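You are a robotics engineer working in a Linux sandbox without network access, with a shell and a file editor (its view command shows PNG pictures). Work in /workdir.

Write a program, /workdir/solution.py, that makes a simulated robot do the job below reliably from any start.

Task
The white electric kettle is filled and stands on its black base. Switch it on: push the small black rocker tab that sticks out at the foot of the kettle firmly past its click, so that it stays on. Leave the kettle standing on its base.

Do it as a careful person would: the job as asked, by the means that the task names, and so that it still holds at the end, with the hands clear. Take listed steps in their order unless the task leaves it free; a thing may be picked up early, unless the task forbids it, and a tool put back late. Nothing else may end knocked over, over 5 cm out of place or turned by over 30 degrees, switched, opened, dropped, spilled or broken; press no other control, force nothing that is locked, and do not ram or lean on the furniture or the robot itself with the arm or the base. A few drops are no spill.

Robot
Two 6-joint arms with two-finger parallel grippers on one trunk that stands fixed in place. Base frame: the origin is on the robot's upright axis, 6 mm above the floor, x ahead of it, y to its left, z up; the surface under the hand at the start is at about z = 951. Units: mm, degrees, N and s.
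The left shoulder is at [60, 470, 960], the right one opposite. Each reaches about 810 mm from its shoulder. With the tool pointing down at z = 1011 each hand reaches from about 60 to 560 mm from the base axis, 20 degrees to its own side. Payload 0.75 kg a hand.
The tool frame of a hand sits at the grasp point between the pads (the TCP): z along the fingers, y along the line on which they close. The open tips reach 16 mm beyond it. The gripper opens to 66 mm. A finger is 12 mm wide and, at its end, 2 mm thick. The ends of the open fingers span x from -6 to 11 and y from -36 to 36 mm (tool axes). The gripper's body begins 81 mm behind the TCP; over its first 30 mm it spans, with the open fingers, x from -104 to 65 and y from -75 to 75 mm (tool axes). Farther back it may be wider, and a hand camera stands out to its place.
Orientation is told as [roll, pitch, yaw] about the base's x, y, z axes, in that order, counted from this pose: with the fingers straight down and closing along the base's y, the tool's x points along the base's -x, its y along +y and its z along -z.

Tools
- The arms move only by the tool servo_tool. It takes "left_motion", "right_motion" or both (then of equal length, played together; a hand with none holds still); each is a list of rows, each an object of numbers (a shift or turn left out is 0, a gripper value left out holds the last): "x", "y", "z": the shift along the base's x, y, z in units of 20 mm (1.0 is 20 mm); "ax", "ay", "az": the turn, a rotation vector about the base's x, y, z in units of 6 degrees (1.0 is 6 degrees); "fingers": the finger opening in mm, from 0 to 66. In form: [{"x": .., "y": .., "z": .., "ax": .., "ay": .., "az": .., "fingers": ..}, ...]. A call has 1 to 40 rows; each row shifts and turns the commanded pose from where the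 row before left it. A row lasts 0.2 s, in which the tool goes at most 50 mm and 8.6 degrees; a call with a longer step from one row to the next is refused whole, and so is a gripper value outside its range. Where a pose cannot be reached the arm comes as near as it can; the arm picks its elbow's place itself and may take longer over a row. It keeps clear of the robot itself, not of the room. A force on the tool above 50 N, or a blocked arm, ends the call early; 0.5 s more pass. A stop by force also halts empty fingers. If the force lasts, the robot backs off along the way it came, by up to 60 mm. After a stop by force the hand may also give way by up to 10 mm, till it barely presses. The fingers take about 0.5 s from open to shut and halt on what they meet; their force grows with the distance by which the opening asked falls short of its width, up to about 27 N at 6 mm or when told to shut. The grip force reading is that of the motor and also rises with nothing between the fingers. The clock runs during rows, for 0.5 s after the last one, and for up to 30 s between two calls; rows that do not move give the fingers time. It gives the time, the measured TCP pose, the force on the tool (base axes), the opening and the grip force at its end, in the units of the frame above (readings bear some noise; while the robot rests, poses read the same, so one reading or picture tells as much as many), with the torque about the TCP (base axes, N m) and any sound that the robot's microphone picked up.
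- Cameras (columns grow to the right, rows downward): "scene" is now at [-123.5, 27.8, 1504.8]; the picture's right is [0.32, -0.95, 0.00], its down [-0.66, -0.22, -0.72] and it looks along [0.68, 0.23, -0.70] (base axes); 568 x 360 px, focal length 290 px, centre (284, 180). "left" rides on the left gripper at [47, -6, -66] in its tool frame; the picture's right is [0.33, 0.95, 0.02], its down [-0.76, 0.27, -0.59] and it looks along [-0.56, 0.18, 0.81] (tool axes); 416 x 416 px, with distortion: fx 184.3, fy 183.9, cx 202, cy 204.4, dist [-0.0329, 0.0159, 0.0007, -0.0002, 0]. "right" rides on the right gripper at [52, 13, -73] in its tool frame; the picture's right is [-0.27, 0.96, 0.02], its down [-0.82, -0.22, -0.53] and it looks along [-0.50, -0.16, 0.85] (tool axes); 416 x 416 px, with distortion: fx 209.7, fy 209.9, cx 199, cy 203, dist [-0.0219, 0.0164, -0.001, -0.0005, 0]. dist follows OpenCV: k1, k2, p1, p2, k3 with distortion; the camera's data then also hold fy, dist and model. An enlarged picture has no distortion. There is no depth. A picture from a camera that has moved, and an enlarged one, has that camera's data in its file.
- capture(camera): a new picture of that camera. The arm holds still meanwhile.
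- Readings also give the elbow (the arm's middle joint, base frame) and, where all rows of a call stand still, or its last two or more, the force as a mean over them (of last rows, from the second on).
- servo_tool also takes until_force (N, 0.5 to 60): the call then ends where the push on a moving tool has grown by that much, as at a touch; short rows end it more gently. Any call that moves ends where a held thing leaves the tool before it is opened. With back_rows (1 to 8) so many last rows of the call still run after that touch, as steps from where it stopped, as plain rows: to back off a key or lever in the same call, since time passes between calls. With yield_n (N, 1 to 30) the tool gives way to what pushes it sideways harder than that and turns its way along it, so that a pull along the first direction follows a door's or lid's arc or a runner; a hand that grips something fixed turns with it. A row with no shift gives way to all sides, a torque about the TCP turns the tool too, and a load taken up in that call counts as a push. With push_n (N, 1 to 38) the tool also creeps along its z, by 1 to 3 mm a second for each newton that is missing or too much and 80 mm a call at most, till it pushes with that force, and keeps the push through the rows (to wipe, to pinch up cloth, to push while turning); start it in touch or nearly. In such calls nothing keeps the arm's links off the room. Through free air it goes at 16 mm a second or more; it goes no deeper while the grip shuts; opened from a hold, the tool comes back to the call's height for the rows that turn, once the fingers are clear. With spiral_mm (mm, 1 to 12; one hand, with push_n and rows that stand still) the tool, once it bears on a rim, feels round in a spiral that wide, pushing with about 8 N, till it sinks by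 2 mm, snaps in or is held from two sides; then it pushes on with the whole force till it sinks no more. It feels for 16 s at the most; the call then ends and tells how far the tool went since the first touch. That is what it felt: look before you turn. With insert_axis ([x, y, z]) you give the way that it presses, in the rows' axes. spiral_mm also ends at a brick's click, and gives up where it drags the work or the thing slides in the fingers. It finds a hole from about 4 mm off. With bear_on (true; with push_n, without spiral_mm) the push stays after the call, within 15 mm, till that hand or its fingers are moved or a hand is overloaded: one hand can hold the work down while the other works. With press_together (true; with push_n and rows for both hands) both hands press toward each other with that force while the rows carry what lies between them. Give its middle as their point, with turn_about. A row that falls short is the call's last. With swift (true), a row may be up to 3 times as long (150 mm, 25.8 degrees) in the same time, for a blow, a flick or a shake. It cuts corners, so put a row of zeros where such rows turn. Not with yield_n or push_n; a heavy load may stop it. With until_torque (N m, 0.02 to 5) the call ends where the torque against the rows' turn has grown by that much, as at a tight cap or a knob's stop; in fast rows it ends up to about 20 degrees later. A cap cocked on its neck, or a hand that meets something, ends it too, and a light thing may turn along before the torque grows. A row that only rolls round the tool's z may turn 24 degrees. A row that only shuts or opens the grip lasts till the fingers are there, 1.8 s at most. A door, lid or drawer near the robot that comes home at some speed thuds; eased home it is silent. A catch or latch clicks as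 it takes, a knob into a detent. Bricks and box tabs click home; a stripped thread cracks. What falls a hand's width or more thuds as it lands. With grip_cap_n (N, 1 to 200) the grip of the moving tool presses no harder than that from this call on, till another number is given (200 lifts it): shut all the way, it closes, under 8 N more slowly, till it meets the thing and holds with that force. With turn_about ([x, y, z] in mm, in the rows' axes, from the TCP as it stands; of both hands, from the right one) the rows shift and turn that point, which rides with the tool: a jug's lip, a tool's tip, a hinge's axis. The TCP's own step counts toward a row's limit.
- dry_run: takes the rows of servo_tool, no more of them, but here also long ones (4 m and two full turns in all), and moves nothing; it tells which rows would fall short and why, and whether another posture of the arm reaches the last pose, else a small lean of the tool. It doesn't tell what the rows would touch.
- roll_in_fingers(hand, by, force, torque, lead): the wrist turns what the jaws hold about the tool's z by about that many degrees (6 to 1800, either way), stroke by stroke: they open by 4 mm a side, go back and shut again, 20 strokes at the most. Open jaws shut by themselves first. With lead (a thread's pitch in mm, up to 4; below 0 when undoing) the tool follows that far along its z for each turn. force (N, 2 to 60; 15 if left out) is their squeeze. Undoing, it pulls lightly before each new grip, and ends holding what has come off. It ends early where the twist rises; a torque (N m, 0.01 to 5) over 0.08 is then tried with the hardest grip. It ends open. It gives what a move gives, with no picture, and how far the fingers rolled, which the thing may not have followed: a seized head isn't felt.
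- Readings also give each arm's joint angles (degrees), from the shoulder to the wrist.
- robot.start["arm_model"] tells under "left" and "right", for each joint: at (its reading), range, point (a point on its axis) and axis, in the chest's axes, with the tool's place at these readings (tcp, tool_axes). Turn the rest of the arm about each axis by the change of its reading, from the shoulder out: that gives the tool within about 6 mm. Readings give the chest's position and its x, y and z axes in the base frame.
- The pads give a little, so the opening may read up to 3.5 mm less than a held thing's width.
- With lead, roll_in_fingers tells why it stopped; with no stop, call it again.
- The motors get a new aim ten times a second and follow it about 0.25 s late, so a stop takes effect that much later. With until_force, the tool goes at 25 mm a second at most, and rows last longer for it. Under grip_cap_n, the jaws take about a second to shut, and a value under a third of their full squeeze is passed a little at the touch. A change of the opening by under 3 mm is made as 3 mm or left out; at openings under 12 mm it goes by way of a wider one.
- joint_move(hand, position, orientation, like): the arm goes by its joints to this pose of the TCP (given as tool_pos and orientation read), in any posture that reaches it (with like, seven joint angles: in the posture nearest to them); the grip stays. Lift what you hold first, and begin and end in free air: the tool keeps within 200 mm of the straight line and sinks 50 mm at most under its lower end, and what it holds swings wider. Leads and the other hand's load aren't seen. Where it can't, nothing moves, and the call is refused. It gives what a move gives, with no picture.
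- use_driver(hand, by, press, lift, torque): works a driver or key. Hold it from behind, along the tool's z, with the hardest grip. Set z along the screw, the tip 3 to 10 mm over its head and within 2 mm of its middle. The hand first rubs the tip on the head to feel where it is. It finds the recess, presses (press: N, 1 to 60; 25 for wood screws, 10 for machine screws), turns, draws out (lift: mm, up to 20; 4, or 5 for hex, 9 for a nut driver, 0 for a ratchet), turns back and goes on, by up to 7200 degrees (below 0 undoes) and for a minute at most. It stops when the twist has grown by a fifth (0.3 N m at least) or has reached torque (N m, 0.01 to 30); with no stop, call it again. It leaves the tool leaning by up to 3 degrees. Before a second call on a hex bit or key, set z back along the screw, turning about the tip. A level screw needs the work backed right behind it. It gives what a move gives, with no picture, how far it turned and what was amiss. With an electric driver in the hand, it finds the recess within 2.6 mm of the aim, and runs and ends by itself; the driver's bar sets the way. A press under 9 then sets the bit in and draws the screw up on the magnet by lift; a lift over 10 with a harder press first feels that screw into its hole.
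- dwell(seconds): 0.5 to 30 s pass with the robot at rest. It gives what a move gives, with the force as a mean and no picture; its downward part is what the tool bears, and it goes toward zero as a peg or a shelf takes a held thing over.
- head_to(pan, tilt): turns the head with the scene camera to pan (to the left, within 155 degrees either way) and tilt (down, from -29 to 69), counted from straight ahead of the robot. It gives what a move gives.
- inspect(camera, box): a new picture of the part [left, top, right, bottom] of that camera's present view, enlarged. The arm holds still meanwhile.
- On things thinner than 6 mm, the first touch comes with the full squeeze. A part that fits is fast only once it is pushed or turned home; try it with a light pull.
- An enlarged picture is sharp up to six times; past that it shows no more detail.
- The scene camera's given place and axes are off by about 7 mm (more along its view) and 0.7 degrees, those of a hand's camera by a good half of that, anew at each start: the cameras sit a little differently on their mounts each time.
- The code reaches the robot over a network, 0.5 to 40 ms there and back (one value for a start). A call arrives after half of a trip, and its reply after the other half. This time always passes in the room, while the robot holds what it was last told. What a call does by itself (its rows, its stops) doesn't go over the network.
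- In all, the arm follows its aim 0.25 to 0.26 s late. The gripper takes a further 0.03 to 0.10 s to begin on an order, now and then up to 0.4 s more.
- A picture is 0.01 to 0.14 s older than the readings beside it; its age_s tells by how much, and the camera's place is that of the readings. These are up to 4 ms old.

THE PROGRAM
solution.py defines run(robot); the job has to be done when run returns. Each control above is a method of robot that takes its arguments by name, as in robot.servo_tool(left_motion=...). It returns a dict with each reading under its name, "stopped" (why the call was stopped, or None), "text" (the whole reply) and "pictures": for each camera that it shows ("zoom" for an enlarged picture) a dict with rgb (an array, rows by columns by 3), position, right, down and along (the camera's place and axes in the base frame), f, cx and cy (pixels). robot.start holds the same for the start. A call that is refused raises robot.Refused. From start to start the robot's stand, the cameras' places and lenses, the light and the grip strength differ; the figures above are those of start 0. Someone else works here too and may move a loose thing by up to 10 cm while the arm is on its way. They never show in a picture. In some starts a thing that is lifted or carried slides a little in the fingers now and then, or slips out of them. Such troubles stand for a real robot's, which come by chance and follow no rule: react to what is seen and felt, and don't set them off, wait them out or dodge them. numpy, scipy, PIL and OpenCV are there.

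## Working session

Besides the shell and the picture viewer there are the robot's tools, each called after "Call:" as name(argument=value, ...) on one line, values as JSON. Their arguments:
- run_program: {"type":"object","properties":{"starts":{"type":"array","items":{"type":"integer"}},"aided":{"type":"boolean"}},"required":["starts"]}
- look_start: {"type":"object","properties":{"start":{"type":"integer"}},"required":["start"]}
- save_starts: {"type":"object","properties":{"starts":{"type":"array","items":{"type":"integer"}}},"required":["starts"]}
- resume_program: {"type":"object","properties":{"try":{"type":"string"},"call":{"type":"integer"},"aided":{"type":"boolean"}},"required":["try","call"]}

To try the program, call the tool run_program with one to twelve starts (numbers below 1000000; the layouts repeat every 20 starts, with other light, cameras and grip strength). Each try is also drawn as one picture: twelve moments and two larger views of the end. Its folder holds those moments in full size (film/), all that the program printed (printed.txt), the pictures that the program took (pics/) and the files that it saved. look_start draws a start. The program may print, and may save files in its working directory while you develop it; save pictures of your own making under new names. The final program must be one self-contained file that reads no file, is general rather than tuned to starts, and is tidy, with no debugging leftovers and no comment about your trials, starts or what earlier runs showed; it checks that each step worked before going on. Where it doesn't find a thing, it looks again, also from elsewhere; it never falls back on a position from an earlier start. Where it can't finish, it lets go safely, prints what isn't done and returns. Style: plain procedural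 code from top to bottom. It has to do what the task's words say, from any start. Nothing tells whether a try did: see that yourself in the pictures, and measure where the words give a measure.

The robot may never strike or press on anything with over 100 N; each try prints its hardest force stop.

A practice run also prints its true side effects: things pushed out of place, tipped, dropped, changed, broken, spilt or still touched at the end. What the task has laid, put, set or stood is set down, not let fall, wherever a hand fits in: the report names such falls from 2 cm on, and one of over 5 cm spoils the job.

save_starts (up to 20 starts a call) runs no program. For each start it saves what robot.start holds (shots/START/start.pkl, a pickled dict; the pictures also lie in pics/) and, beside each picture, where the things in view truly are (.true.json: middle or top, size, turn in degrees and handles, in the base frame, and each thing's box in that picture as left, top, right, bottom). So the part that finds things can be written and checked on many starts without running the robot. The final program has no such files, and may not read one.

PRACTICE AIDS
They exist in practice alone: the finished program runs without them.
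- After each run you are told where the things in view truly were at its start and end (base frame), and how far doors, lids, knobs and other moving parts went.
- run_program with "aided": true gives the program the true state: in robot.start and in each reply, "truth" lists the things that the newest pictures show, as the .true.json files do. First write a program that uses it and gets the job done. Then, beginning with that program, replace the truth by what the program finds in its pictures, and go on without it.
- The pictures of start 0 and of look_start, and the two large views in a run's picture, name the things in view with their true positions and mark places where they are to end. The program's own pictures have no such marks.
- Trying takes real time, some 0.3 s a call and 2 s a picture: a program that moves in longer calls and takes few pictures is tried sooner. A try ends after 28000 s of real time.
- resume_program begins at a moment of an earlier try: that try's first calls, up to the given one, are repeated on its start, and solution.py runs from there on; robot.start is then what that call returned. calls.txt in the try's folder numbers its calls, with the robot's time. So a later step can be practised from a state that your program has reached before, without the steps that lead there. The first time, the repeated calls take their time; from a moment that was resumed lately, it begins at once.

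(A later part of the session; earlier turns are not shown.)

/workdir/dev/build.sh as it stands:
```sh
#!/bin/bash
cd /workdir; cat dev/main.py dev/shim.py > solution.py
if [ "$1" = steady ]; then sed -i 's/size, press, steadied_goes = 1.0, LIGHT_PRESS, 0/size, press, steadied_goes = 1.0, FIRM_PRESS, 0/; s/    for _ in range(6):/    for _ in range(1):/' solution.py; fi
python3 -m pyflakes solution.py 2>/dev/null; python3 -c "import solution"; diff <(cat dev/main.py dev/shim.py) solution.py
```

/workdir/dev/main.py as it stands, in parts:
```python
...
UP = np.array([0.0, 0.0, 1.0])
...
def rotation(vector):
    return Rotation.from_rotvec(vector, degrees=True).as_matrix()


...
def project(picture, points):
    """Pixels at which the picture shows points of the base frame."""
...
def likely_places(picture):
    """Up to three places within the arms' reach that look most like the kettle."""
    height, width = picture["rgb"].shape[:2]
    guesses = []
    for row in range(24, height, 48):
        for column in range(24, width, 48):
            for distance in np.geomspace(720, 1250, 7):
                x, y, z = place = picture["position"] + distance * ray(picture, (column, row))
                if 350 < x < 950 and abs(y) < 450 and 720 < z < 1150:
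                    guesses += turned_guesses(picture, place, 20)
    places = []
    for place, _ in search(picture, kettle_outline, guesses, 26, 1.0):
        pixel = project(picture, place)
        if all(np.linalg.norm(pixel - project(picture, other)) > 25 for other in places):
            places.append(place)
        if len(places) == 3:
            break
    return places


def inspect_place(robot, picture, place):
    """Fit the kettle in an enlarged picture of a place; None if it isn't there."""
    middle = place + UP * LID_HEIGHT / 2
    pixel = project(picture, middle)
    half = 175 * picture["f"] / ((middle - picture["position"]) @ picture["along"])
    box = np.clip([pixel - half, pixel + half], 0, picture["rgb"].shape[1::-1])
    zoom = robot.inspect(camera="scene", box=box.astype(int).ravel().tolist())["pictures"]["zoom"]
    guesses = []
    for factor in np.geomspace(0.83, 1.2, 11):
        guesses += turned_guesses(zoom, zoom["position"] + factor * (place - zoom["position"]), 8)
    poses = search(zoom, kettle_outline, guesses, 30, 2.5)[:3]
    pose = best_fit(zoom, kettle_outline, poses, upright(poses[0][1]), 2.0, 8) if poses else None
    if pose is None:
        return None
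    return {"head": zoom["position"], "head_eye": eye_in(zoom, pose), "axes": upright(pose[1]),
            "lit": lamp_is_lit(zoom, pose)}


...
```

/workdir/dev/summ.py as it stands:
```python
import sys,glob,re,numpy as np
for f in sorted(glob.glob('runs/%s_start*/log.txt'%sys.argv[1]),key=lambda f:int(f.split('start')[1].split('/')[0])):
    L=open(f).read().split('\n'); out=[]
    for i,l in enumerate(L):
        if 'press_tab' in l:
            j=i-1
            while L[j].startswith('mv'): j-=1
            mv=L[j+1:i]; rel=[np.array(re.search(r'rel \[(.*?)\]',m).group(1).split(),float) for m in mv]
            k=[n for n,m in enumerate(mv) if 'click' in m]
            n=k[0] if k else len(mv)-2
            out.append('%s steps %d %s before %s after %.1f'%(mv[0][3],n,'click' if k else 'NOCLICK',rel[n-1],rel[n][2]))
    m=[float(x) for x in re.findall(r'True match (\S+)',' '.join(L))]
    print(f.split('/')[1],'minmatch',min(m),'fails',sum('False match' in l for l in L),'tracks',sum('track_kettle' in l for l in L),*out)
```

```bash
cd /workdir; python3 dev/summ.py 019; grep -h "steady_kettle" runs/019*/log.txt | cut -c1-160; grep -l "out of reach" runs/019*/log.txt; for n in 15 17; do echo == $n; grep -v "fit" runs/019_start$n/log.txt | cut -c1-130; done
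```

```text
019_start0 minmatch 0.84 fails 0 tracks 4 r steps 5 click before [-1.9  2.2  1.2] after -6.2
019_start1 minmatch 0.78 fails 0 tracks 4 r steps 5 click before [-2.6 -0.3 -0.6] after -4.8
019_start2 minmatch 0.82 fails 0 tracks 4 r steps 10 click before [-2.9 -0.7 -1.3] after -11.3
019_start3 minmatch 0.81 fails 0 tracks 4 r steps 5 click before [-1.3 -1.2 -1.6] after -3.9
019_start6 minmatch 0.71 fails 0 tracks 4 r steps 11 click before [-5.4  0.3  2. ] after -6.8
019_start9 minmatch 0.85 fails 0 tracks 4 r steps 9 click before [-3.8  0.1  0.3] after -10.1
019_start15 minmatch 0.75 fails 0 tracks 4 r steps 7 click before [-2.8  0.5  0.7] after -10.6
019_start16 minmatch 0.79 fails 0 tracks 4 r steps 15 click before [-6.4  0.1  1.5] after -8.4
019_start17 minmatch 0.79 fails 0 tracks 4 r steps 18 click before [-6.  -0.9  0.7] after -9.5
019_start207 minmatch 0.81 fails 0 tracks 4 r steps 21 click before [-6.   2.1 -0.1] after -10.7
  steady_kettle None size 1.080 pp [ 632.3  122.7 1177.5] d [0. 0. 0.] rel [1.1 0.7 3.1] skew [-0.4  1.1  1.2]
  steady_kettle None size 1.054 pp [ 648.3   57.5 1169.5] d [0. 0. 0.] rel [-5.1 -0.5  1.2] skew [ 1.7 -1.  -1.4]
  steady_kettle None size 1.091 pp [ 675.8   39.7 1205.7] d [0. 0. 0.] rel [-1.6  1.5  3.2] skew [-0.4 -0.4 -0.2]
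  steady_kettle None size 1.054 pp [ 577.7   85.8 1176.9] d [0. 0. 0.] rel [0.5 2.9 0.7] skew [ 2.7 -2.1 -3.1]
  steady_kettle None size 1.082 pp [ 646.7  134.6 1218.7] d [0. 0. 0.] rel [-0.1  2.6 -0. ] skew [-1.2 -0.9  0.5]
  steady_kettle None size 0.962 pp [ 584.4   36.9 1082.5] d [0. 0. 0.] rel [ 4.5 -0.4 10.8] skew [-1.6  5.3  0.2]
  steady_kettle None size 1.055 pp [ 630.5  130.3 1208.7] d [0. 0. 0.] rel [-0.9  1.8  0.2] skew [-2.8  1.7  3. ]
  steady_kettle None size 0.989 pp [ 639.1   77.8 1100.2] d [0. 0. 0.] rel [2.7 3.6 4.7] skew [-1.6  2.4  0.2]
  steady_kettle None size 1.073 pp [ 638.2  121.8 1179.6] d [0. 0. 0.] rel [ 0.4  2.7 -1.6] skew [-1.3 -0.4  1.5]
  steady_kettle None size 1.050 pp [ 644.5  -29.9 1177. ] d [0. 0. 0.] rel [-5.1  2.   2.3] skew [ 2.2 -2.4 -0.6]
== 15
mv l 7.2 rel [  78.5 -220.    -4.4] F [-11.4, 6.7, -9.7] q [27.2 -5.6 77.4 19.9 56.3] 
  measure_kettle True size 1.091 pp [ 677.    35.2 1205.3] d [ 62.8   8.3 -26.9] rel [ 139.6 -236.6   22.5] skew [-0.3 -0.6 -0.5]
mv l 11.0 rel [  59.2 -126.1  -33.4] F [-15.9, 11.6, -9.3] q [29.8 16.8 62.  16.6 43.4] 
  track_kettle True size 1.091 pp [ 675.8   39.7 1205.7] d [-1.2  4.5  0.4] rel [  59.8 -121.4  -33.8] skew [-0.4 -0.4 -0.2]
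mv l 12.7 rel [  58.4 -121.5  -32.6] F [-16.9, 10.3, -11.9] q [29.8 16.8 61.9 16.3 43. ] 
 approach None cost 82 side -66 lean 97
mv l 15.5 rel [ 31.8 -70.1  45.2] F [-12.2, 10.7, -0.1] q [ 30.   21.2  65.3 102.   13. ] 
mv l 17.7 rel [  7.1 -11.8  43.4] F [-15.1, 3.9, 0.8] q [31.8 39.1 35.6 49.8 14. ] 
mv l 19.1 rel [ 5.6 -8.  33.7] F [-19.7, 6.1, 0.3] q [31.9 40.  35.2 49.2 14.1] 
mv l 20.4 rel [ 5.8 -6.2 30.1] F [3.8, 0.6, 4.7] q [31.9 40.3 35.3 50.9 14.1] 
mv l 21.8 rel [ 2.7 -2.2 15.8] F [-3.2, 1.3, 3.8] q [31.9 41.3 35.3 50.1 14.2] 
mv l 23.1 rel [2.  0.6 8. ] F [2.5, 0.6, 4.7] q [31.9 42.  35.3 51.  14.3] 
mv l 24.4 rel [-0.3  1.1  3.5] F [3.8, 0.5, 6.0] q [31.9 42.2 35.5 50.4 13.9] 
mv l 25.8 rel [-0.4  1.1  3.4] F [-12.2, 5.2, 8.5] q [31.9 42.2 35.6 50.5 13.7] 
mv l 27.1 rel [-1.6  1.5  3.2] F [-17.8, 8.9, 9.1] q [31.9 42.6 35.2 50.8 13.6] 
  steady_kettle None size 1.091 pp [ 675.8   39.7 1205.7] d [0. 0. 0.] rel [-1.6  1.5  3.2] skew [-0.4 -0.4 -0.2]
mv r 30.4 rel [202.2   1.4 143.8] F [-8.4, -13.3, -8.2] q [ 55.1  -1.7  84.1 -29.2  57.1] 
  measure_kettle True size 1.080 pp [ 588.8  -39.  1009.1] d [-1.9  6.1 -1.1] rel [202.8   7.8 144.9] skew [ 2.1 -0.1 -2.3]
mv r 34.0 rel [85.9  5.  73.1] F [-15.7, -13.6, -6.5] q [ 45.9  18.1  70.8 -19.8  46.3] 
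  track_kettle True size 1.080 pp [ 590.3  -40.9 1011.8] d [ 1.5 -1.9  2.7] rel [86.6  2.6 70.4] skew [ 2.   0.3 -2.4]
mv r 36.0 rel [23.8  0.1 42.7] F [-20.3, -19.1, -9.0] q [ 43.3  31.8  54.3 -16.5  47.7] 
  track_kettle True size 1.080 pp [ 590.5  -41.3 1013.4] d [ 0.2 -0.4  1.6] rel [23.8 -0.3 41.1] skew [ 1.9  0.7 -2.4]
mv r 37.7 rel [23.   0.5 41. ] F [-19.8, -17.6, -7.7] q [ 43.2  31.9  54.2 -16.3  47.7] 
 approach None cost 2 side 4 lean 49
mv r 39.6 rel [ 1.9  1.1 19.4] F [-23.3, -20.4, -8.9] q [ 42.4  37.3  48.8 -15.6  47.7] 
  track_kettle True size 1.080 pp [ 590.3  -41.9 1014. ] d [-0.2 -0.6  0.6] rel [ 1.5  0.7 18.7] skew [ 1.9  0.8 -2.4]
mv r 41.3 rel [ 0.6 -0.2  8.8] F [-8.7, -6.6, 1.3] q [ 42.4  38.3  48.6 -15.5  47.7] 
mv r 42.4 rel [-0.4 -0.3  4.9] F [-3.1, -1.2, 3.9] q [ 42.3  38.7  48.6 -15.5  47.5] 
mv r 43.5 rel [-0.8 -0.4  2.1] F [-14.6, -12.6, -3.8] q [ 42.3  38.9  48.6 -15.3  47.4] 
mv r 44.7 rel [-0.5 -0.5  1. ] F [-23.3, -20.6, -6.4] q [ 42.3  39.   48.5 -15.3  47.7] 
mv r 45.8 rel [-0.9 -0.4  0.9] F [-9.7, -8.4, 2.0] q [ 42.3  39.   48.5 -15.4  47.7] 
mv r 47.0 rel [-2.2 -0.5  0.9] F [-1.2, -1.0, 6.2] q [ 42.3  39.1  48.5 -15.5  47.2] 
mv r 48.1 rel [-2.8  0.5  0.7] F [-2.8, -2.2, 6.3] q [ 42.3  39.2  48.5 -16.   47.1] 
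mv r 49.2 rel [ -2.    0.9 -10.6] F [-14.8, -11.9, -1.4] q [ 42.3  40.   48.5 -15.9  47.6]  heard: click
mv r 51.0 rel [ -1.2   1.2 -10.2] F [1.0, 0.4, -2.6] q [ 42.3  40.   48.3 -15.8  48.1] 
  press_tab None size 1.080 pp [ 590.3  -41.9 1014. ] d [0. 0. 0.] rel [ -1.2   1.2 -10.2] skew [ 1.9  0.8 -2.4]
mv r 52.9 rel [ 1.6  2.1 31.7] F [14.1, 13.0, 0.9] q [ 42.3  36.6  48.3 -15.8  47.8] 
mv r 55.2 rel [137.1  13.9 121.1] F [15.2, 14.7, 6.2] q [ 47.4   6.3  78.8 -21.4  47.6] 
mv r 58.4 rel [417.2 132.  157.5] F [11.5, 7.9, 11.5] q [ 35.7 -15.2  81.2  -0.5 114.4] 
mv l 60.9 rel [-107.   -48.7  217.2] F [2.1, -1.3, -7.4] q [31.8 40.3 35.7 49.3 14.2] 
mv l 63.2 rel [ -46.2 -176.   310.1] F [16.0, -8.9, 3.0] q [28.1  7.7 70.7 70.8 15.4] 
mv l 68.2 rel [ 167.4 -469.6  161.3] F [8.2, -7.2, 9.3] q [ 35.8 -15.1  80.3  -0.6 115.5] 
== 17
mv l 7.4 rel [  78.4 -219.1   -3.5] F [-8.8, 5.7, -9.1] q [ 20.7 -17.8  86.1  17.2  63. ] 
  measure_kettle True size 1.082 pp [ 648.4  134.1 1216.2] d [ 60.6   8.5 -20.7] rel [ 135.3 -241.3   17.2] skew [-1.4 -1.   0.4]
mv l 11.2 rel [  47.1 -130.9  -33. ] F [-13.4, 7.0, -7.9] q [21.   5.8 71.1 19.3 53.5] 
  track_kettle True size 1.082 pp [ 646.7  134.6 1218.7] d [-1.8  0.4  2.5] rel [  45.8 -129.7  -35.5] skew [-1.2 -0.9  0.5]
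mv l 12.8 rel [  44.8 -128.7  -34. ] F [-7.6, 4.6, -5.3] q [21.   5.8 71.  19.4 53.1] 
 approach None cost 0 side -70 lean 90
mv l 15.3 rel [ 27.1 -71.2  47.5] F [-4.5, 3.5, 0.9] q [22.1  6.5 78.7 73.8 18.8] 
mv l 17.3 rel [ 11.7 -16.7  40.6] F [-15.9, 7.7, -5.5] q [24.9 17.8 63.9 59.2 17.8] 
mv l 18.6 rel [  9.1 -13.1  33.6] F [-11.8, 5.2, -3.3] q [25.  18.6 63.6 59.4 17.7] 
mv l 19.9 rel [ 6.9 -8.5 21.2] F [-14.2, 6.9, -2.3] q [25.  19.7 63.6 59.  17.7] 
mv l 21.2 rel [ 3.7 -4.9 11. ] F [-17.8, 6.3, -3.8] q [25.  20.7 63.4 58.3 17.7] 
mv l 22.5 rel [ 1.8 -2.   2.4] F [-8.1, 4.9, -1.2] q [25.  21.4 63.4 58.6 17.6] 
mv l 23.8 rel [-0.4 -0.3  0.2] F [-15.5, 6.0, -0.1] q [25.  21.9 62.8 57.5 17.7] 
mv l 25.1 rel [-0.7  0.7  0.1] F [-8.8, 4.4, 6.2] q [25.  22.1 62.7 59.1 17.5] 
mv l 26.4 rel [-0.1  2.6 -0. ] F [-15.0, 4.5, 5.3] q [25.1 22.5 62.3 58.8 17.6] 
  steady_kettle None size 1.082 pp [ 646.7  134.6 1218.7] d [0. 0. 0.] rel [-0.1  2.6 -0. ] skew [-1.2 -0.9  0.5]
mv r 30.2 rel [194.7  54.4 144.7] F [-11.3, -11.5, -8.7] q [45.3 -1.5 84.2 -1.5 42. ] 
  measure_kettle True size 1.074 pp [ 566.9   49.3 1021.3] d [-5.7  8.  -3.4] rel [193.7  64.2 148.1] skew [ 2.3 -0.3 -2.1]
mv r 33.8 rel [84.6 18.8 71.6] F [-12.9, -17.0, -5.7] q [47.4 21.2 68.7 -6.4 33.7] 
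  track_kettle True size 1.074 pp [ 567.5   51.  1024.2] d [0.6 1.7 2.9] rel [86.  20.  68.7] skew [ 2.1  0.  -1.8]
mv r 35.8 rel [24.4  3.7 42.7] F [-21.5, -21.6, -9.4] q [47.  36.9 47.9 -5.3 38.2] 
  track_kettle True size 1.074 pp [ 567.9   49.4 1025.7] d [ 0.5 -1.5  1.4] rel [24.1  2.2 41.3] skew [ 2.1  0.2 -1.6]
mv r 37.4 rel [24.1  2.2 41.3] F [-12.6, -13.1, -3.6] q [47.  36.9 47.8 -5.3 38.2] 
 approach None cost 59 side 14 lean 58
mv r 39.3 rel [ 1.9 -1.1 19. ] F [-23.7, -24.2, -8.5] q [46.6 43.6 40.1 -4.6 39. ] 
  track_kettle True size 1.074 pp [ 568.7   49.5 1025.8] d [0.7 0.1 0.1] rel [ 2.6 -1.4 18.9] skew [ 1.8  0.5 -1.5]
mv r 41.0 rel [ 1.  -1.7  8.6] F [-9.1, -9.1, 0.5] q [46.6 44.6 39.9 -4.7 39.2] 
mv r 42.1 rel [ 0.5 -1.1  4.3] F [-14.7, -14.6, -2.8] q [46.5 45.  39.7 -4.4 39.4] 
mv r 43.2 rel [-0.2 -1.   2. ] F [-10.0, -10.5, 1.5] q [46.5 45.3 39.6 -4.4 39.3] 
mv r 44.3 rel [-0.6 -0.8  1.9] F [-7.5, -6.1, 1.2] q [46.4 45.3 39.6 -4.3 39.2] 
mv r 45.4 rel [-1.5 -1.3  1.6] F [9.2, 10.1, 10.6] q [46.4 45.4 39.7 -4.3 38.7] 
mv r 46.5 rel [-1.9 -1.6  1.5] F [10.6, 11.6, 12.0] q [46.4 45.4 39.8 -4.3 38.4] 
mv r 47.6 rel [-2.  -1.5  1.5] F [0.5, 0.3, 8.1] q [46.4 45.4 39.8 -4.3 38.4] 
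mv r 48.8 rel [-1.6 -1.6  1.4] F [-9.5, -8.3, 4.8] q [46.4 45.4 39.7 -4.1 38.7] 
mv r 49.9 rel [-2.6 -1.9  1.4] F [10.1, 10.5, 13.9] q [46.4 45.4 39.8 -4.2 38.1] 
mv r 51.0 rel [-2.7 -1.   1.5] F [-11.4, -12.8, 5.2] q [46.4 45.6 39.4 -4.6 38.6] 
mv r 52.1 rel [-2.9 -1.2  1.4] F [-9.8, -9.1, 7.6] q [46.4 45.7 39.4 -4.5 38.5] 
mv r 53.2 rel [-3.1 -1.3  1.4] F [-11.6, -11.7, 6.9] q [46.4 45.7 39.4 -4.5 38.4] 
mv r 54.3 rel [-3.3 -1.2  1.4] F [-2.9, -1.5, 11.5] q [46.4 45.7 39.4 -4.6 38.2] 
mv r 55.4 rel [-3.7 -1.4  1.3] F [-0.6, -1.4, 14.8] q [46.4 45.8 39.4 -4.5 38.1] 
mv r 56.5 rel [-4. -2.  1.] F [2.7, 4.1, 14.8] q [46.4 45.8 39.4 -4.4 38.1] 
mv r 57.6 rel [-4.  -1.7  0.9] F [-9.7, -8.9, 12.0] q [46.4 45.8 39.4 -4.3 38.1] 
mv r 58.8 rel [-5.  -1.2  0.8] F [-14.5, -16.0, 9.1] q [46.4 46.2 38.6 -4.7 38.5] 
mv r 59.9 rel [-6.  -0.9  0.7] F [15.4, 16.5, 23.5] q [46.4 46.2 38.9 -4.9 37.9] 
mv r 61.0 rel [-4.8 -0.8 -9.5] F [-3.8, -4.0, 12.7] q [46.4 46.4 39.9 -4.8 37.6]  heard: click
mv r 63.9 rel [-1.9  0.2 -9.6] F [23.0, 24.8, 8.8] q [46.4 46.  40.1 -4.8 38.7] 
  press_tab None size 1.074 pp [ 568.7   49.5 1025.8] d [0. 0. 0.] rel [-1.9  0.2 -9.6] skew [ 1.8  0.5 -1.5]
mv r 65.8 rel [ 2.6  1.1 26.6] F [0.0, -1.9, -9.8] q [46.5 43.3 39.6 -5.  39.6] 
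mv r 68.1 rel [136.   34.3 120. ] F [14.8, 14.9, 5.1] q [47.5  9.1 77.8 -7.4 34. ] 
mv r 71.8 rel [458.  173.3 145.5] F [11.0, 8.3, 11.6] q [ 35.9 -15.4  81.4  -0.8 114.8] 
mv l 74.5 rel [-99.4 -46.5 221.7] F [1.1, -1.9, -7.9] q [25.1 18.9 63.6 58.7 18. ] 
mv l 76.9 rel [ -51.4 -178.7  313. ] F [14.6, -4.5, 6.4] q [18.3 -5.6 79.2 54.4 27.5] 
mv l 81.6 rel [ 139.1 -399.9  154.9] F [1.6, -1.1, 5.6] q [ 35.7 -16.5  80.4  -0.8 115.3] 
```

```bash
cd /workdir; python3 - <<'EOF'
s=open('dev/main.py').read()
def rep(a,b,n=1):
    global s
    assert s.count(a)==n,(a,s.count(a))
    s=s.replace(a,b)
rep(s[s.index("    pixel = project(picture, middle)\n"):s.index("    guesses = []\n    for factor")],
'''    half = 175 * picture["f"] / ((middle - picture["position"]) @ picture["along"])
    pixel = np.clip(project(picture, middle), half, np.array(picture["rgb"].shape[1::-1]) - half)
    box = np.r_[pixel - half, pixel + half].astype(int).tolist()
    zoom = robot.inspect(camera="scene", box=box)["pictures"]["zoom"]
''')
open('dev/main.py','w').write(s)
EOF
dev/build.sh; cat >> solution.py <<'EOF'

_fk=find_kettle
def find_kettle(robot):
    k=_fk(robot)
    if 'once' not in _K:
        _K['once']=1
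        a=(sum(robot.start['pictures']['scene']['position'])*1000)%360
        d=rotation(a*UP)@[55+a%45,0,0.]
        k['head_eye']=k['head_eye']-d@k['axes']; print('first sighting put off by',d)
    return k
EOF
```

```text
(no output)
```

Call:
run_program(starts=[11,14,8,10,12,19])

```text
start 11: the program ran to its end; ended at 144 s after 103 calls; force stops 0; side effects: none; picture: runs/020_start11/film.png
truly, at the start (base frame, mm): kettle switch middle [571.0, -54.0, 1002.0], turned to 0.0 degrees (shut 0.0, open 14.0); dish brush middle [326.0, -623.0, 983.0], turned -116.0 degrees; food waste caddy lid middle [710.0, -372.0, 1176.0], turned to -0.0 degrees (shut 0.0, open 108.0); food waste caddy middle [711.0, -372.0, 1065.0], turned -128.0 degrees; tea towel middle [405.0, -82.0, 964.0], its own corners [[277.0, -255.0, 962.0], [282.0, -254.0, 964.0], [281.0, -247.0, 965.0], [281.0, -241.0, 968.0]], 26% lying open
truly, at the end (base frame, mm): kettle switch middle [573.0, -53.0, 992.0], turned to 14.0 degrees (shut 0.0, open 14.0); tea towel middle [405.0, -82.0, 964.0], its own corners [[277.0, -255.0, 962.0], [282.0, -254.0, 964.0], [281.0, -247.0, 965.0], [281.0, -241.0, 968.0]], 26% lying open; dish brush middle [326.0, -623.0, 983.0], turned -116.0 degrees
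truly, parts that move: kettle switch turns from 0 (shut) to 14 (open) degrees: 0 at the start, 0 to 14 on the way, 14 at the end; food waste caddy lid turns from 0 (shut) to 108 (open) degrees: -0 at the start, -0 to -0 on the way, -0 at the end; kettle lid turns from 0 (shut) to 82 (open) degrees: -0 at the start, -0 to -0 on the way, -0 at the end; wall cupboard light button slides from 0 (shut) to 2 (open) mm: -0 at the start, -0 to -0 on the way, -0 at the end; food waste caddy handle turns from -94 (shut) to 94 (open) degrees: -94 at the start, -94 to -94 on the way, -94 at the end
first sighting put off by [15.6 88.6  0. ]
Looking again, since the kettle is not where the head saw it.
Looking again, since the tab did not click.
The kettle is on: its lamp is lit and it stands on its base.

start 14: the program ran to its end; ended at 147 s after 106 calls; force stops 1, the hardest at 50 N; side effects: none; picture: runs/020_start14/film.png
truly, at the start (base frame, mm): kettle switch middle [495.0, 65.0, 907.0], turned to 0.0 degrees (shut 0.0, open 14.0); tea towel middle [351.0, 17.0, 874.0], its own corners [[261.0, -154.0, 872.0], [266.0, -152.0, 874.0], [264.0, -146.0, 875.0], [263.0, -141.0, 877.0]], 26% lying open; kettle lid middle [581.0, 125.0, 1077.0], turned to -0.0 degrees (shut 0.0, open 82.0); kettle middle [584.0, 99.0, 980.0], turned -83.0 degrees; food waste caddy lid middle [631.0, -175.0, 1066.0], turned to -0.0 degrees (shut 0.0, open 108.0); kettle base middle [580.0, 129.0, 882.0], turned -83.0 degrees; food waste caddy middle [631.0, -174.0, 965.0], turned -40.0 degrees; food waste caddy handle middle [686.0, -109.0, 1024.0], turned to -94.0 degrees (shut -94.0, open 94.0)
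truly, at the end (base frame, mm): kettle switch middle [496.0, 66.0, 898.0], turned to 14.0 degrees (shut 0.0, open 14.0); dish brush middle [344.0, -506.0, 890.0], turned -93.0 degrees; kettle lid middle [582.0, 125.0, 1077.0], turned to -0.0 degrees (shut 0.0, open 82.0); food waste caddy lid middle [631.0, -175.0, 1066.0], turned to -0.0 degrees (shut 0.0, open 108.0)
truly, parts that move: kettle switch turns from 0 (shut) to 14 (open) degrees: 0 at the start, 0 to 14 on the way, 14 at the end; kettle lid turns from 0 (shut) to 82 (open) degrees: -0 at the start, -0 to -0 on the way, -0 at the end; food waste caddy lid turns from 0 (shut) to 108 (open) degrees: -0 at the start, -0 to -0 on the way, -0 at the end; food waste caddy handle turns from -94 (shut) to 94 (open) degrees: -94 at the start, -94 to -94 on the way, -94 at the end; wall cupboard light button slides from 0 (shut) to 2 (open) mm: -0 at the start, -0 to -0 on the way, -0 at the end
first sighting put off by [ 42.5 -73.6   0. ]
Looking again, since the kettle is not where the head saw it.
Looking again, since the tab did not click.
The kettle is on: its lamp is lit and it stands on its base.

start 8: the program ran to its end; ended at 52 s after 39 calls; force stops 0; side effects: none; picture: runs/020_start8/film.png
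truly, at the start (base frame, mm): kettle switch middle [583.0, -11.0, 929.0], turned to 0.0 degrees (shut 0.0, open 14.0); tea towel middle [436.0, -56.0, 895.0], its own corners [[339.0, -227.0, 893.0], [343.0, -225.0, 895.0], [341.0, -218.0, 896.0], [341.0, -214.0, 898.0]], 26% lying open; kettle lid middle [673.0, 47.0, 1101.0], turned to -0.0 degrees (shut 0.0, open 82.0); kettle middle [675.0, 20.0, 1003.0], turned -85.0 degrees
truly, at the end (base frame, mm): kettle switch middle [584.0, -11.0, 920.0], turned to 14.0 degrees (shut 0.0, open 14.0); tea towel middle [436.0, -56.0, 895.0], its own corners [[339.0, -227.0, 893.0], [343.0, -225.0, 895.0], [341.0, -218.0, 896.0], [341.0, -214.0, 898.0]], 26% lying open; dish brush middle [404.0, -610.0, 910.0], turned -95.0 degrees
truly, parts that move: kettle switch turns from 0 (shut) to 14 (open) degrees: 0 at the start, 0 to 14 on the way, 14 at the end; kettle lid turns from 0 (shut) to 82 (open) degrees: -0 at the start, -0 to -0 on the way, -0 at the end; food waste caddy lid turns from 0 (shut) to 108 (open) degrees: -0 at the start, -0 to -0 on the way, -0 at the end; wall cupboard light button slides from 0 (shut) to 2 (open) mm: -0 at the start, -0 to -0 on the way, -0 at the end; food waste caddy handle turns from -94 (shut) to 94 (open) degrees: -94 at the start, -94 to -94 on the way, -94 at the end
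first sighting put off by [-46.   38.6   0. ]
Looking again, since the kettle is not where the head saw it.
The kettle is on: its lamp is lit and it stands on its base.

start 10: the program ran to its end; ended at 52 s after 40 calls; force stops 0; side effects: none; picture: runs/020_start10/film.png
truly, at the start (base frame, mm): kettle switch middle [501.0, 9.0, 980.0], turned to 0.0 degrees (shut 0.0, open 14.0); dish brush middle [309.0, -614.0, 961.0], turned -90.0 degrees; food waste caddy lid middle [697.0, -255.0, 1143.0], turned to -0.0 degrees (shut 0.0, open 108.0)
truly, at the end (base frame, mm): kettle switch middle [502.0, 10.0, 970.0], turned to 14.0 degrees (shut 0.0, open 14.0); tea towel middle [345.0, -38.0, 944.0], its own corners [[243.0, -219.0, 942.0], [248.0, -217.0, 944.0], [246.0, -210.0, 945.0], [246.0, -205.0, 947.0]], 26% lying open; dish brush middle [309.0, -614.0, 961.0], turned -90.0 degrees; food waste caddy lid middle [697.0, -255.0, 1143.0], turned to -0.0 degrees (shut 0.0, open 108.0)
truly, parts that move: kettle switch turns from 0 (shut) to 14 (open) degrees: 0 at the start, 0 to 14 on the way, 14 at the end; food waste caddy lid turns from 0 (shut) to 108 (open) degrees: -0 at the start, -0 to -0 on the way, -0 at the end; kettle lid turns from 0 (shut) to 82 (open) degrees: -0 at the start, -0 to -0 on the way, -0 at the end; wall cupboard light button slides from 0 (shut) to 2 (open) mm: -0 at the start, -0 to -0 on the way, -0 at the end; food waste caddy handle turns from -94 (shut) to 94 (open) degrees: -94 at the start, -94 to -94 on the way, -94 at the end
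first sighting put off by [-46.   38.6   0. ]
Looking again, since the kettle is not where the head saw it.
The kettle is on: its lamp is lit and it stands on its base.

start 12: the program ran to its end; ended at 52 s after 40 calls; force stops 0; side effects: none; picture: runs/020_start12/film.png
truly, at the start (base frame, mm): kettle switch middle [547.0, -27.0, 891.0], turned to 0.0 degrees (shut 0.0, open 14.0); tea towel middle [399.0, -47.0, 858.0], its own corners [[281.0, -196.0, 856.0], [285.0, -195.0, 857.0], [284.0, -188.0, 859.0], [285.0, -184.0, 861.0]], 26% lying open; kettle lid middle [642.0, 15.0, 1057.0], turned to -0.0 degrees (shut 0.0, open 82.0); kettle middle [640.0, -11.0, 962.0], turned -94.0 degrees
truly, at the end (base frame, mm): kettle switch middle [548.0, -27.0, 882.0], turned to 14.0 degrees (shut 0.0, open 14.0); dish brush middle [307.0, -514.0, 872.0], turned -117.0 degrees
truly, parts that move: kettle switch turns from 0 (shut) to 14 (open) degrees: 0 at the start, 0 to 14 on the way, 14 at the end; kettle lid turns from 0 (shut) to 82 (open) degrees: -0 at the start, -0 to -0 on the way, -0 at the end; food waste caddy lid turns from 0 (shut) to 108 (open) degrees: -0 at the start, -0 to -0 on the way, -0 at the end; food waste caddy handle turns from -94 (shut) to 94 (open) degrees: -94 at the start, -94 to -94 on the way, -94 at the end; wall cupboard light button slides from 0 (shut) to 2 (open) mm: -0 at the start, -0 to -0 on the way, -0 at the end
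first sighting put off by [72.8 61.1  0. ]
Looking again, since the kettle is not where the head saw it.
The kettle is on: its lamp is lit and it stands on its base.

start 19: the program ran to its end; ended at 50 s after 38 calls; force stops 0; side effects: none; picture: runs/020_start19/film.png
truly, at the start (base frame, mm): kettle switch middle [589.0, -25.0, 975.0], turned to 0.0 degrees (shut 0.0, open 14.0); dish brush middle [313.0, -630.0, 956.0], turned -84.0 degrees
truly, at the end (base frame, mm): kettle switch middle [590.0, -24.0, 965.0], turned to 14.0 degrees (shut 0.0, open 14.0); tea towel middle [428.0, -53.0, 939.0], its own corners [[305.0, -222.0, 937.0], [310.0, -220.0, 939.0], [309.0, -213.0, 940.0], [309.0, -208.0, 942.0]], 26% lying open; dish brush middle [313.0, -630.0, 956.0], turned -84.0 degrees
truly, parts that move: kettle switch turns from 0 (shut) to 14 (open) degrees: 0 at the start, 0 to 14 on the way, 14 at the end; food waste caddy lid turns from 0 (shut) to 108 (open) degrees: -0 at the start, -0 to -0 on the way, -0 at the end; kettle lid turns from 0 (shut) to 82 (open) degrees: -0 at the start, -0 to -0 on the way, -0 at the end; wall cupboard light button slides from 0 (shut) to 2 (open) mm: -0 at the start, -0 to -0 on the way, -0 at the end; food waste caddy handle turns from -94 (shut) to 94 (open) degrees: -94 at the start, -94 to -94 on the way, -94 at the end
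first sighting put off by [-72.8 -61.1   0. ]
Looking again, since the kettle is not where the head saw it.
The kettle is on: its lamp is lit and it stands on its base.
```

```bash
cd /workdir; python3 dev/summ.py 020; grep -n -B26 -A8 "stopped" runs/020_start14/log.txt | cut -c1-330; grep -h "measure_kettle" runs/020*/log.txt | cut -c1-150
```

```text
020_start8 minmatch 0.92 fails 0 tracks 3 r steps 6 click before [-1.   0.5  1.2] after -8.1
020_start10 minmatch 0.9 fails 0 tracks 3 r steps 9 click before [-5.4  2.2 -2.8] after -9.6
020_start11 minmatch 0.74 fails 0 tracks 7 r steps 16 NOCLICK before [-7.3 -0.4  1.1] after 1.1 r steps 18 click before [-6.7 -0.6  0.9] after -9.0
020_start12 minmatch 0.92 fails 1 tracks 3 r steps 7 click before [-2.3 -0.5  0.2] after -9.4
020_start14 minmatch 0.79 fails 0 tracks 7 r steps 16 NOCLICK before [-6.8  0.1  0.9] after 0.7 r steps 20 click before [-5.8 -1.4  0.3] after -8.8
020_start19 minmatch 0.87 fails 0 tracks 3 r steps 7 click before [-1.9  1.1  0.5] after -9.9
77-  track_kettle True size 0.955 pp [489.5  63.7 910.6] d [ 0.2 -0.2  1. ] rel [24.1 -2.5 40.5] skew [-1.  -1.2  1. ]
78-mv r 99.0 rel [22.6 -2.9 41.9] F [-3.7, -2.9, 4.7] q [ 56.2  35.1  68.6 -26.7  31.5] 
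79- approach None cost 0 side -0 lean 49
80-mv r 100.9 rel [-1.7  0.2 19.5] F [-13.4, -20.3, -2.0] q [ 55.   41.5  61.2 -24.7  32.4] 
81-   fit 17 kettle_outline True match 0.79 tab 0.88 lit False
82-  track_kettle True size 0.955 pp [489.4  63.8 910.6] d [-0.1  0.  -0. ] rel [-1.8  0.3 19.5] skew [-1.  -1.1  1.1]
83-mv r 102.5 rel [-1.9  0.7  7.4] F [-12.4, -18.7, 0.3] q [ 55.1  42.6  61.1 -25.1  32.4] 
84-mv r 103.7 rel [-1.3  0.1  5.4] F [-7.3, -11.7, 2.1] q [ 55.1  42.8  61.1 -24.6  32.3] 
85-mv r 104.8 rel [-1.3 -0.   1.2] F [-10.8, -14.1, 2.4] q [ 55.1  43.1  61.1 -24.6  32.3] 
86-mv r 105.9 rel [-2.2 -0.3  1.2] F [-9.3, -13.2, 2.4] q [ 55.   43.2  61.2 -24.9  31.8] 
87-mv r 107.0 rel [-2.5 -0.3  1.3] F [-1.1, 0.6, 5.4] q [ 55.   43.2  61.2 -25.   31.8] 
88-mv r 108.1 rel [-2.5  0.8  1. ] F [-5.7, -9.0, 4.5] q [ 55.   43.3  60.9 -25.2  32.2] 
89-mv r 109.2 rel [-2.9  0.8  1. ] F [0.8, 1.4, 8.7] q [ 55.   43.3  60.9 -25.3  32.1] 
90-mv r 110.3 rel [-3.3 -0.1  0.8] F [-8.3, -13.9, 5.1] q [ 55.   43.4  61.  -25.3  31.7] 
91-mv r 111.5 rel [-3.4  0.1  0.9] F [0.7, 1.7, 10.8] q [ 55.   43.4  61.  -25.4  31.7] 
92-mv r 112.6 rel [-3.8 -0.9  0.5] F [-8.4, -11.1, 8.6] q [ 55.   43.4  61.1 -25.3  31.3] 
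93-mv r 113.7 rel [-3.9 -0.6  0.6] F [0.1, -0.8, 11.7] q [ 55.   43.4  61.1 -25.5  31.3] 
94-mv r 115.0 rel [-4.7 -0.3  0.9] F [-9.0, -13.2, 10.4] q [ 55.   43.5  60.9 -25.7  31.3] 
95-mv r 116.1 rel [-4.9  0.1  0.8] F [-2.2, -2.4, 14.2] q [ 55.   43.6  60.8 -25.8  31.5] 
96-mv r 117.2 rel [-5.5 -1.2  0.7] F [3.8, 7.4, 15.3] q [ 55.   43.7  60.8 -25.6  31.1] 
97-mv r 118.3 rel [-5.5 -1.4  0.6] F [3.4, 6.1, 17.3] q [ 55.   43.7  60.8 -25.6  31. ] 
98-mv r 119.4 rel [-5.6 -0.9  0.7] F [3.7, 4.6, 16.9] q [ 55.   43.7  60.8 -25.8  31. ] 
99-mv r 120.5 rel [-5.7 -0.6  0.6] F [4.6, 8.4, 20.6] q [ 55.   43.7  60.9 -26.1  31. ] 
100-mv r 121.7 rel [-6.2 -0.8  0.6] F [3.0, 4.3, 18.6] q [ 55.1  43.7  61.1 -26.5  30.5] 
101-mv r 122.8 rel [-6.1 -0.9  0.5] F [7.2, 10.8, 21.7] q [ 55.1  43.7  61.1 -26.4  30.5] 
102-mv r 123.9 rel [-5.8 -1.4  0.3] F [0.2, 1.8, 20.2] q [ 55.1  43.5  61.5 -26.6  30. ] 
103:mv r 125.2 rel [-3.1 -0.7 -8.8] F [2.9, 5.3, 1.8] q [ 55.1  43.9  62.1 -26.8  30. ] stopped in row 3 (right hand): the force on the tool passed its limit at 50 N (the readings are from after the stop); the commanded pose is now the measured one heard: click stops so far: 1, the hardest at 50 N stopped in row 3 (right hand): 
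104-mv r 126.7 rel [-3.3  0.3 -8.7] F [4.9, 7.9, -3.2] q [ 55.1  43.9  62.1 -26.8  30.2]  stops so far: 1, the hardest at 50 N
105-  press_tab None size 0.955 pp [489.4  63.8 910.6] d [0. 0. 0.] rel [-3.3  0.3 -8.7] skew [-1.  -1.1  1.1]
106-mv r 128.6 rel [-6.2 -0.4 40.1] F [4.9, 6.1, -7.6] q [ 55.1  40.   61.8 -26.9  30.3]  stops so far: 1, the hardest at 50 N
107-mv r 131.0 rel [127.4   3.3 129.6] F [10.6, 15.1, -0.7] q [ 60.6   9.9  93.6 -36.8  30.3]  stops so far: 1, the hardest at 50 N
108-mv r 134.5 rel [417.5 172.3 272.4] F [0.5, 1.9, -8.5] q [ 35.9 -14.   77.7  -0.9 116.7]  stops so far: 1, the hardest at 50 N
109-mv l 137.0 rel [-84.8 -51.  243.3] F [-0.1, 0.3, -9.1] q [ 27.    2.1 106.9 135.6  26.8]  stops so far: 1, the hardest at 50 N
110-mv l 139.3 rel [ -63.2 -189.6  332.9] F [10.5, -7.4, 5.5] q [ 16.7 -25.7 118.3 100.1  28.6]  stops so far: 1, the hardest at 50 N
111-mv l 144.0 rel [  36.  -360.2  299. ] F [-7.9, 4.6, -15.1] q [ 37.6 -16.6  74.2  -2.4 118.7]  stops so far: 1, the hardest at 50 N
  measure_kettle False size 1.000 pp [443.2  44.2 999.8] d [0. 0. 0.] rel [202.1   1.1 145.8] skew [-1.3 -2.7  0.2]
  measure_kettle True size 1.018 pp [494.8   7.3 984.4] d [  5.6   1.7 -15.4] rel [204.6 -10.2 171.2] skew [-1.4 -2.6  0.2]
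  measure_kettle False size 1.000 pp [ 547.    32.4 1034.3] d [0. 0. 0.] rel [199.4  35.7 145.3] skew [-0.5 -0.4  0.4]
  measure_kettle True size 1.053 pp [ 563.   -59.3 1005.1] d [ 31.4  -3.  -29.6] rel [225.9 -19.7 186.8] skew [-0.5 -0.6  0.7]
  measure_kettle True size 1.058 pp [ 638.8   33.4 1190.8] d [-2.1  4.  -6.7] rel [  58.3 -219.4   -0.1] skew [-1.6  2.4  1.5]
  measure_kettle True size 1.052 pp [ 561.6  -57.3 1004.1] d [-3.5 -0.6  1.6] rel [193.8   1.8 159.6] skew [-0.5 -0.8  0.3]
  measure_kettle False size 1.000 pp [661.2  38.8 851.7] d [0. 0. 0.] rel [ 141.6 -146.8  150.2] skew [0. 0. 0.]
  measure_kettle True size 0.939 pp [540.3 -30.5 890.6] d [-48.2  -8.4  38.9] rel [154.9  18.6 117.5] skew [-0.6  0.3 -1.3]
  measure_kettle False size 1.000 pp [566.4  -4.3 884.5] d [0. 0. 0.] rel [203.    1.1 159.4] skew [-0.8 -1.5  0.7]
  measure_kettle True size 0.954 pp [487.4  63.1 908.4] d [-36.5  -6.2  23.9] rel [167.1  16.7 126.1] skew [-0.6 -1.8  0.9]
  measure_kettle True size 0.952 pp [ 545.6  151.6 1079.6] d [-3.5 -4.6 -5.7] rel [  36.8 -230.3   12.1] skew [ 0.7  0.7 -0.7]
  measure_kettle True size 0.955 pp [488.2  62.4 908.2] d [-1.8 -0.3 -0.4] rel [197.7   2.5 159.3] skew [-0.6 -1.9  0.9]
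  measure_kettle False size 1.000 pp [494.2 -85.5 997.5] d [0. 0. 0.] rel [203.8   0.5 151.2] skew [-2.8 -2.5 -0.4]
  measure_kettle True size 1.036 pp [589.1 -25.7 976.5] d [ 21.9  -1.4 -21.2] rel [214.7 -24.3 170.1] skew [-2.9 -2.4 -0.3]
  measure_kettle False size 1.000 pp [547.7  32.5 911.1] d [0. 0. 0.] rel [204.5   1.4 158.5] skew [ 1.1  1.6 -1.7]
  measure_kettle True size 0.980 pp [578.7 -14.2 925.4] d [-14.7  -8.2  14.5] rel [182.3   1.4 135. ] skew [ 2.   0.5 -1.8]
```

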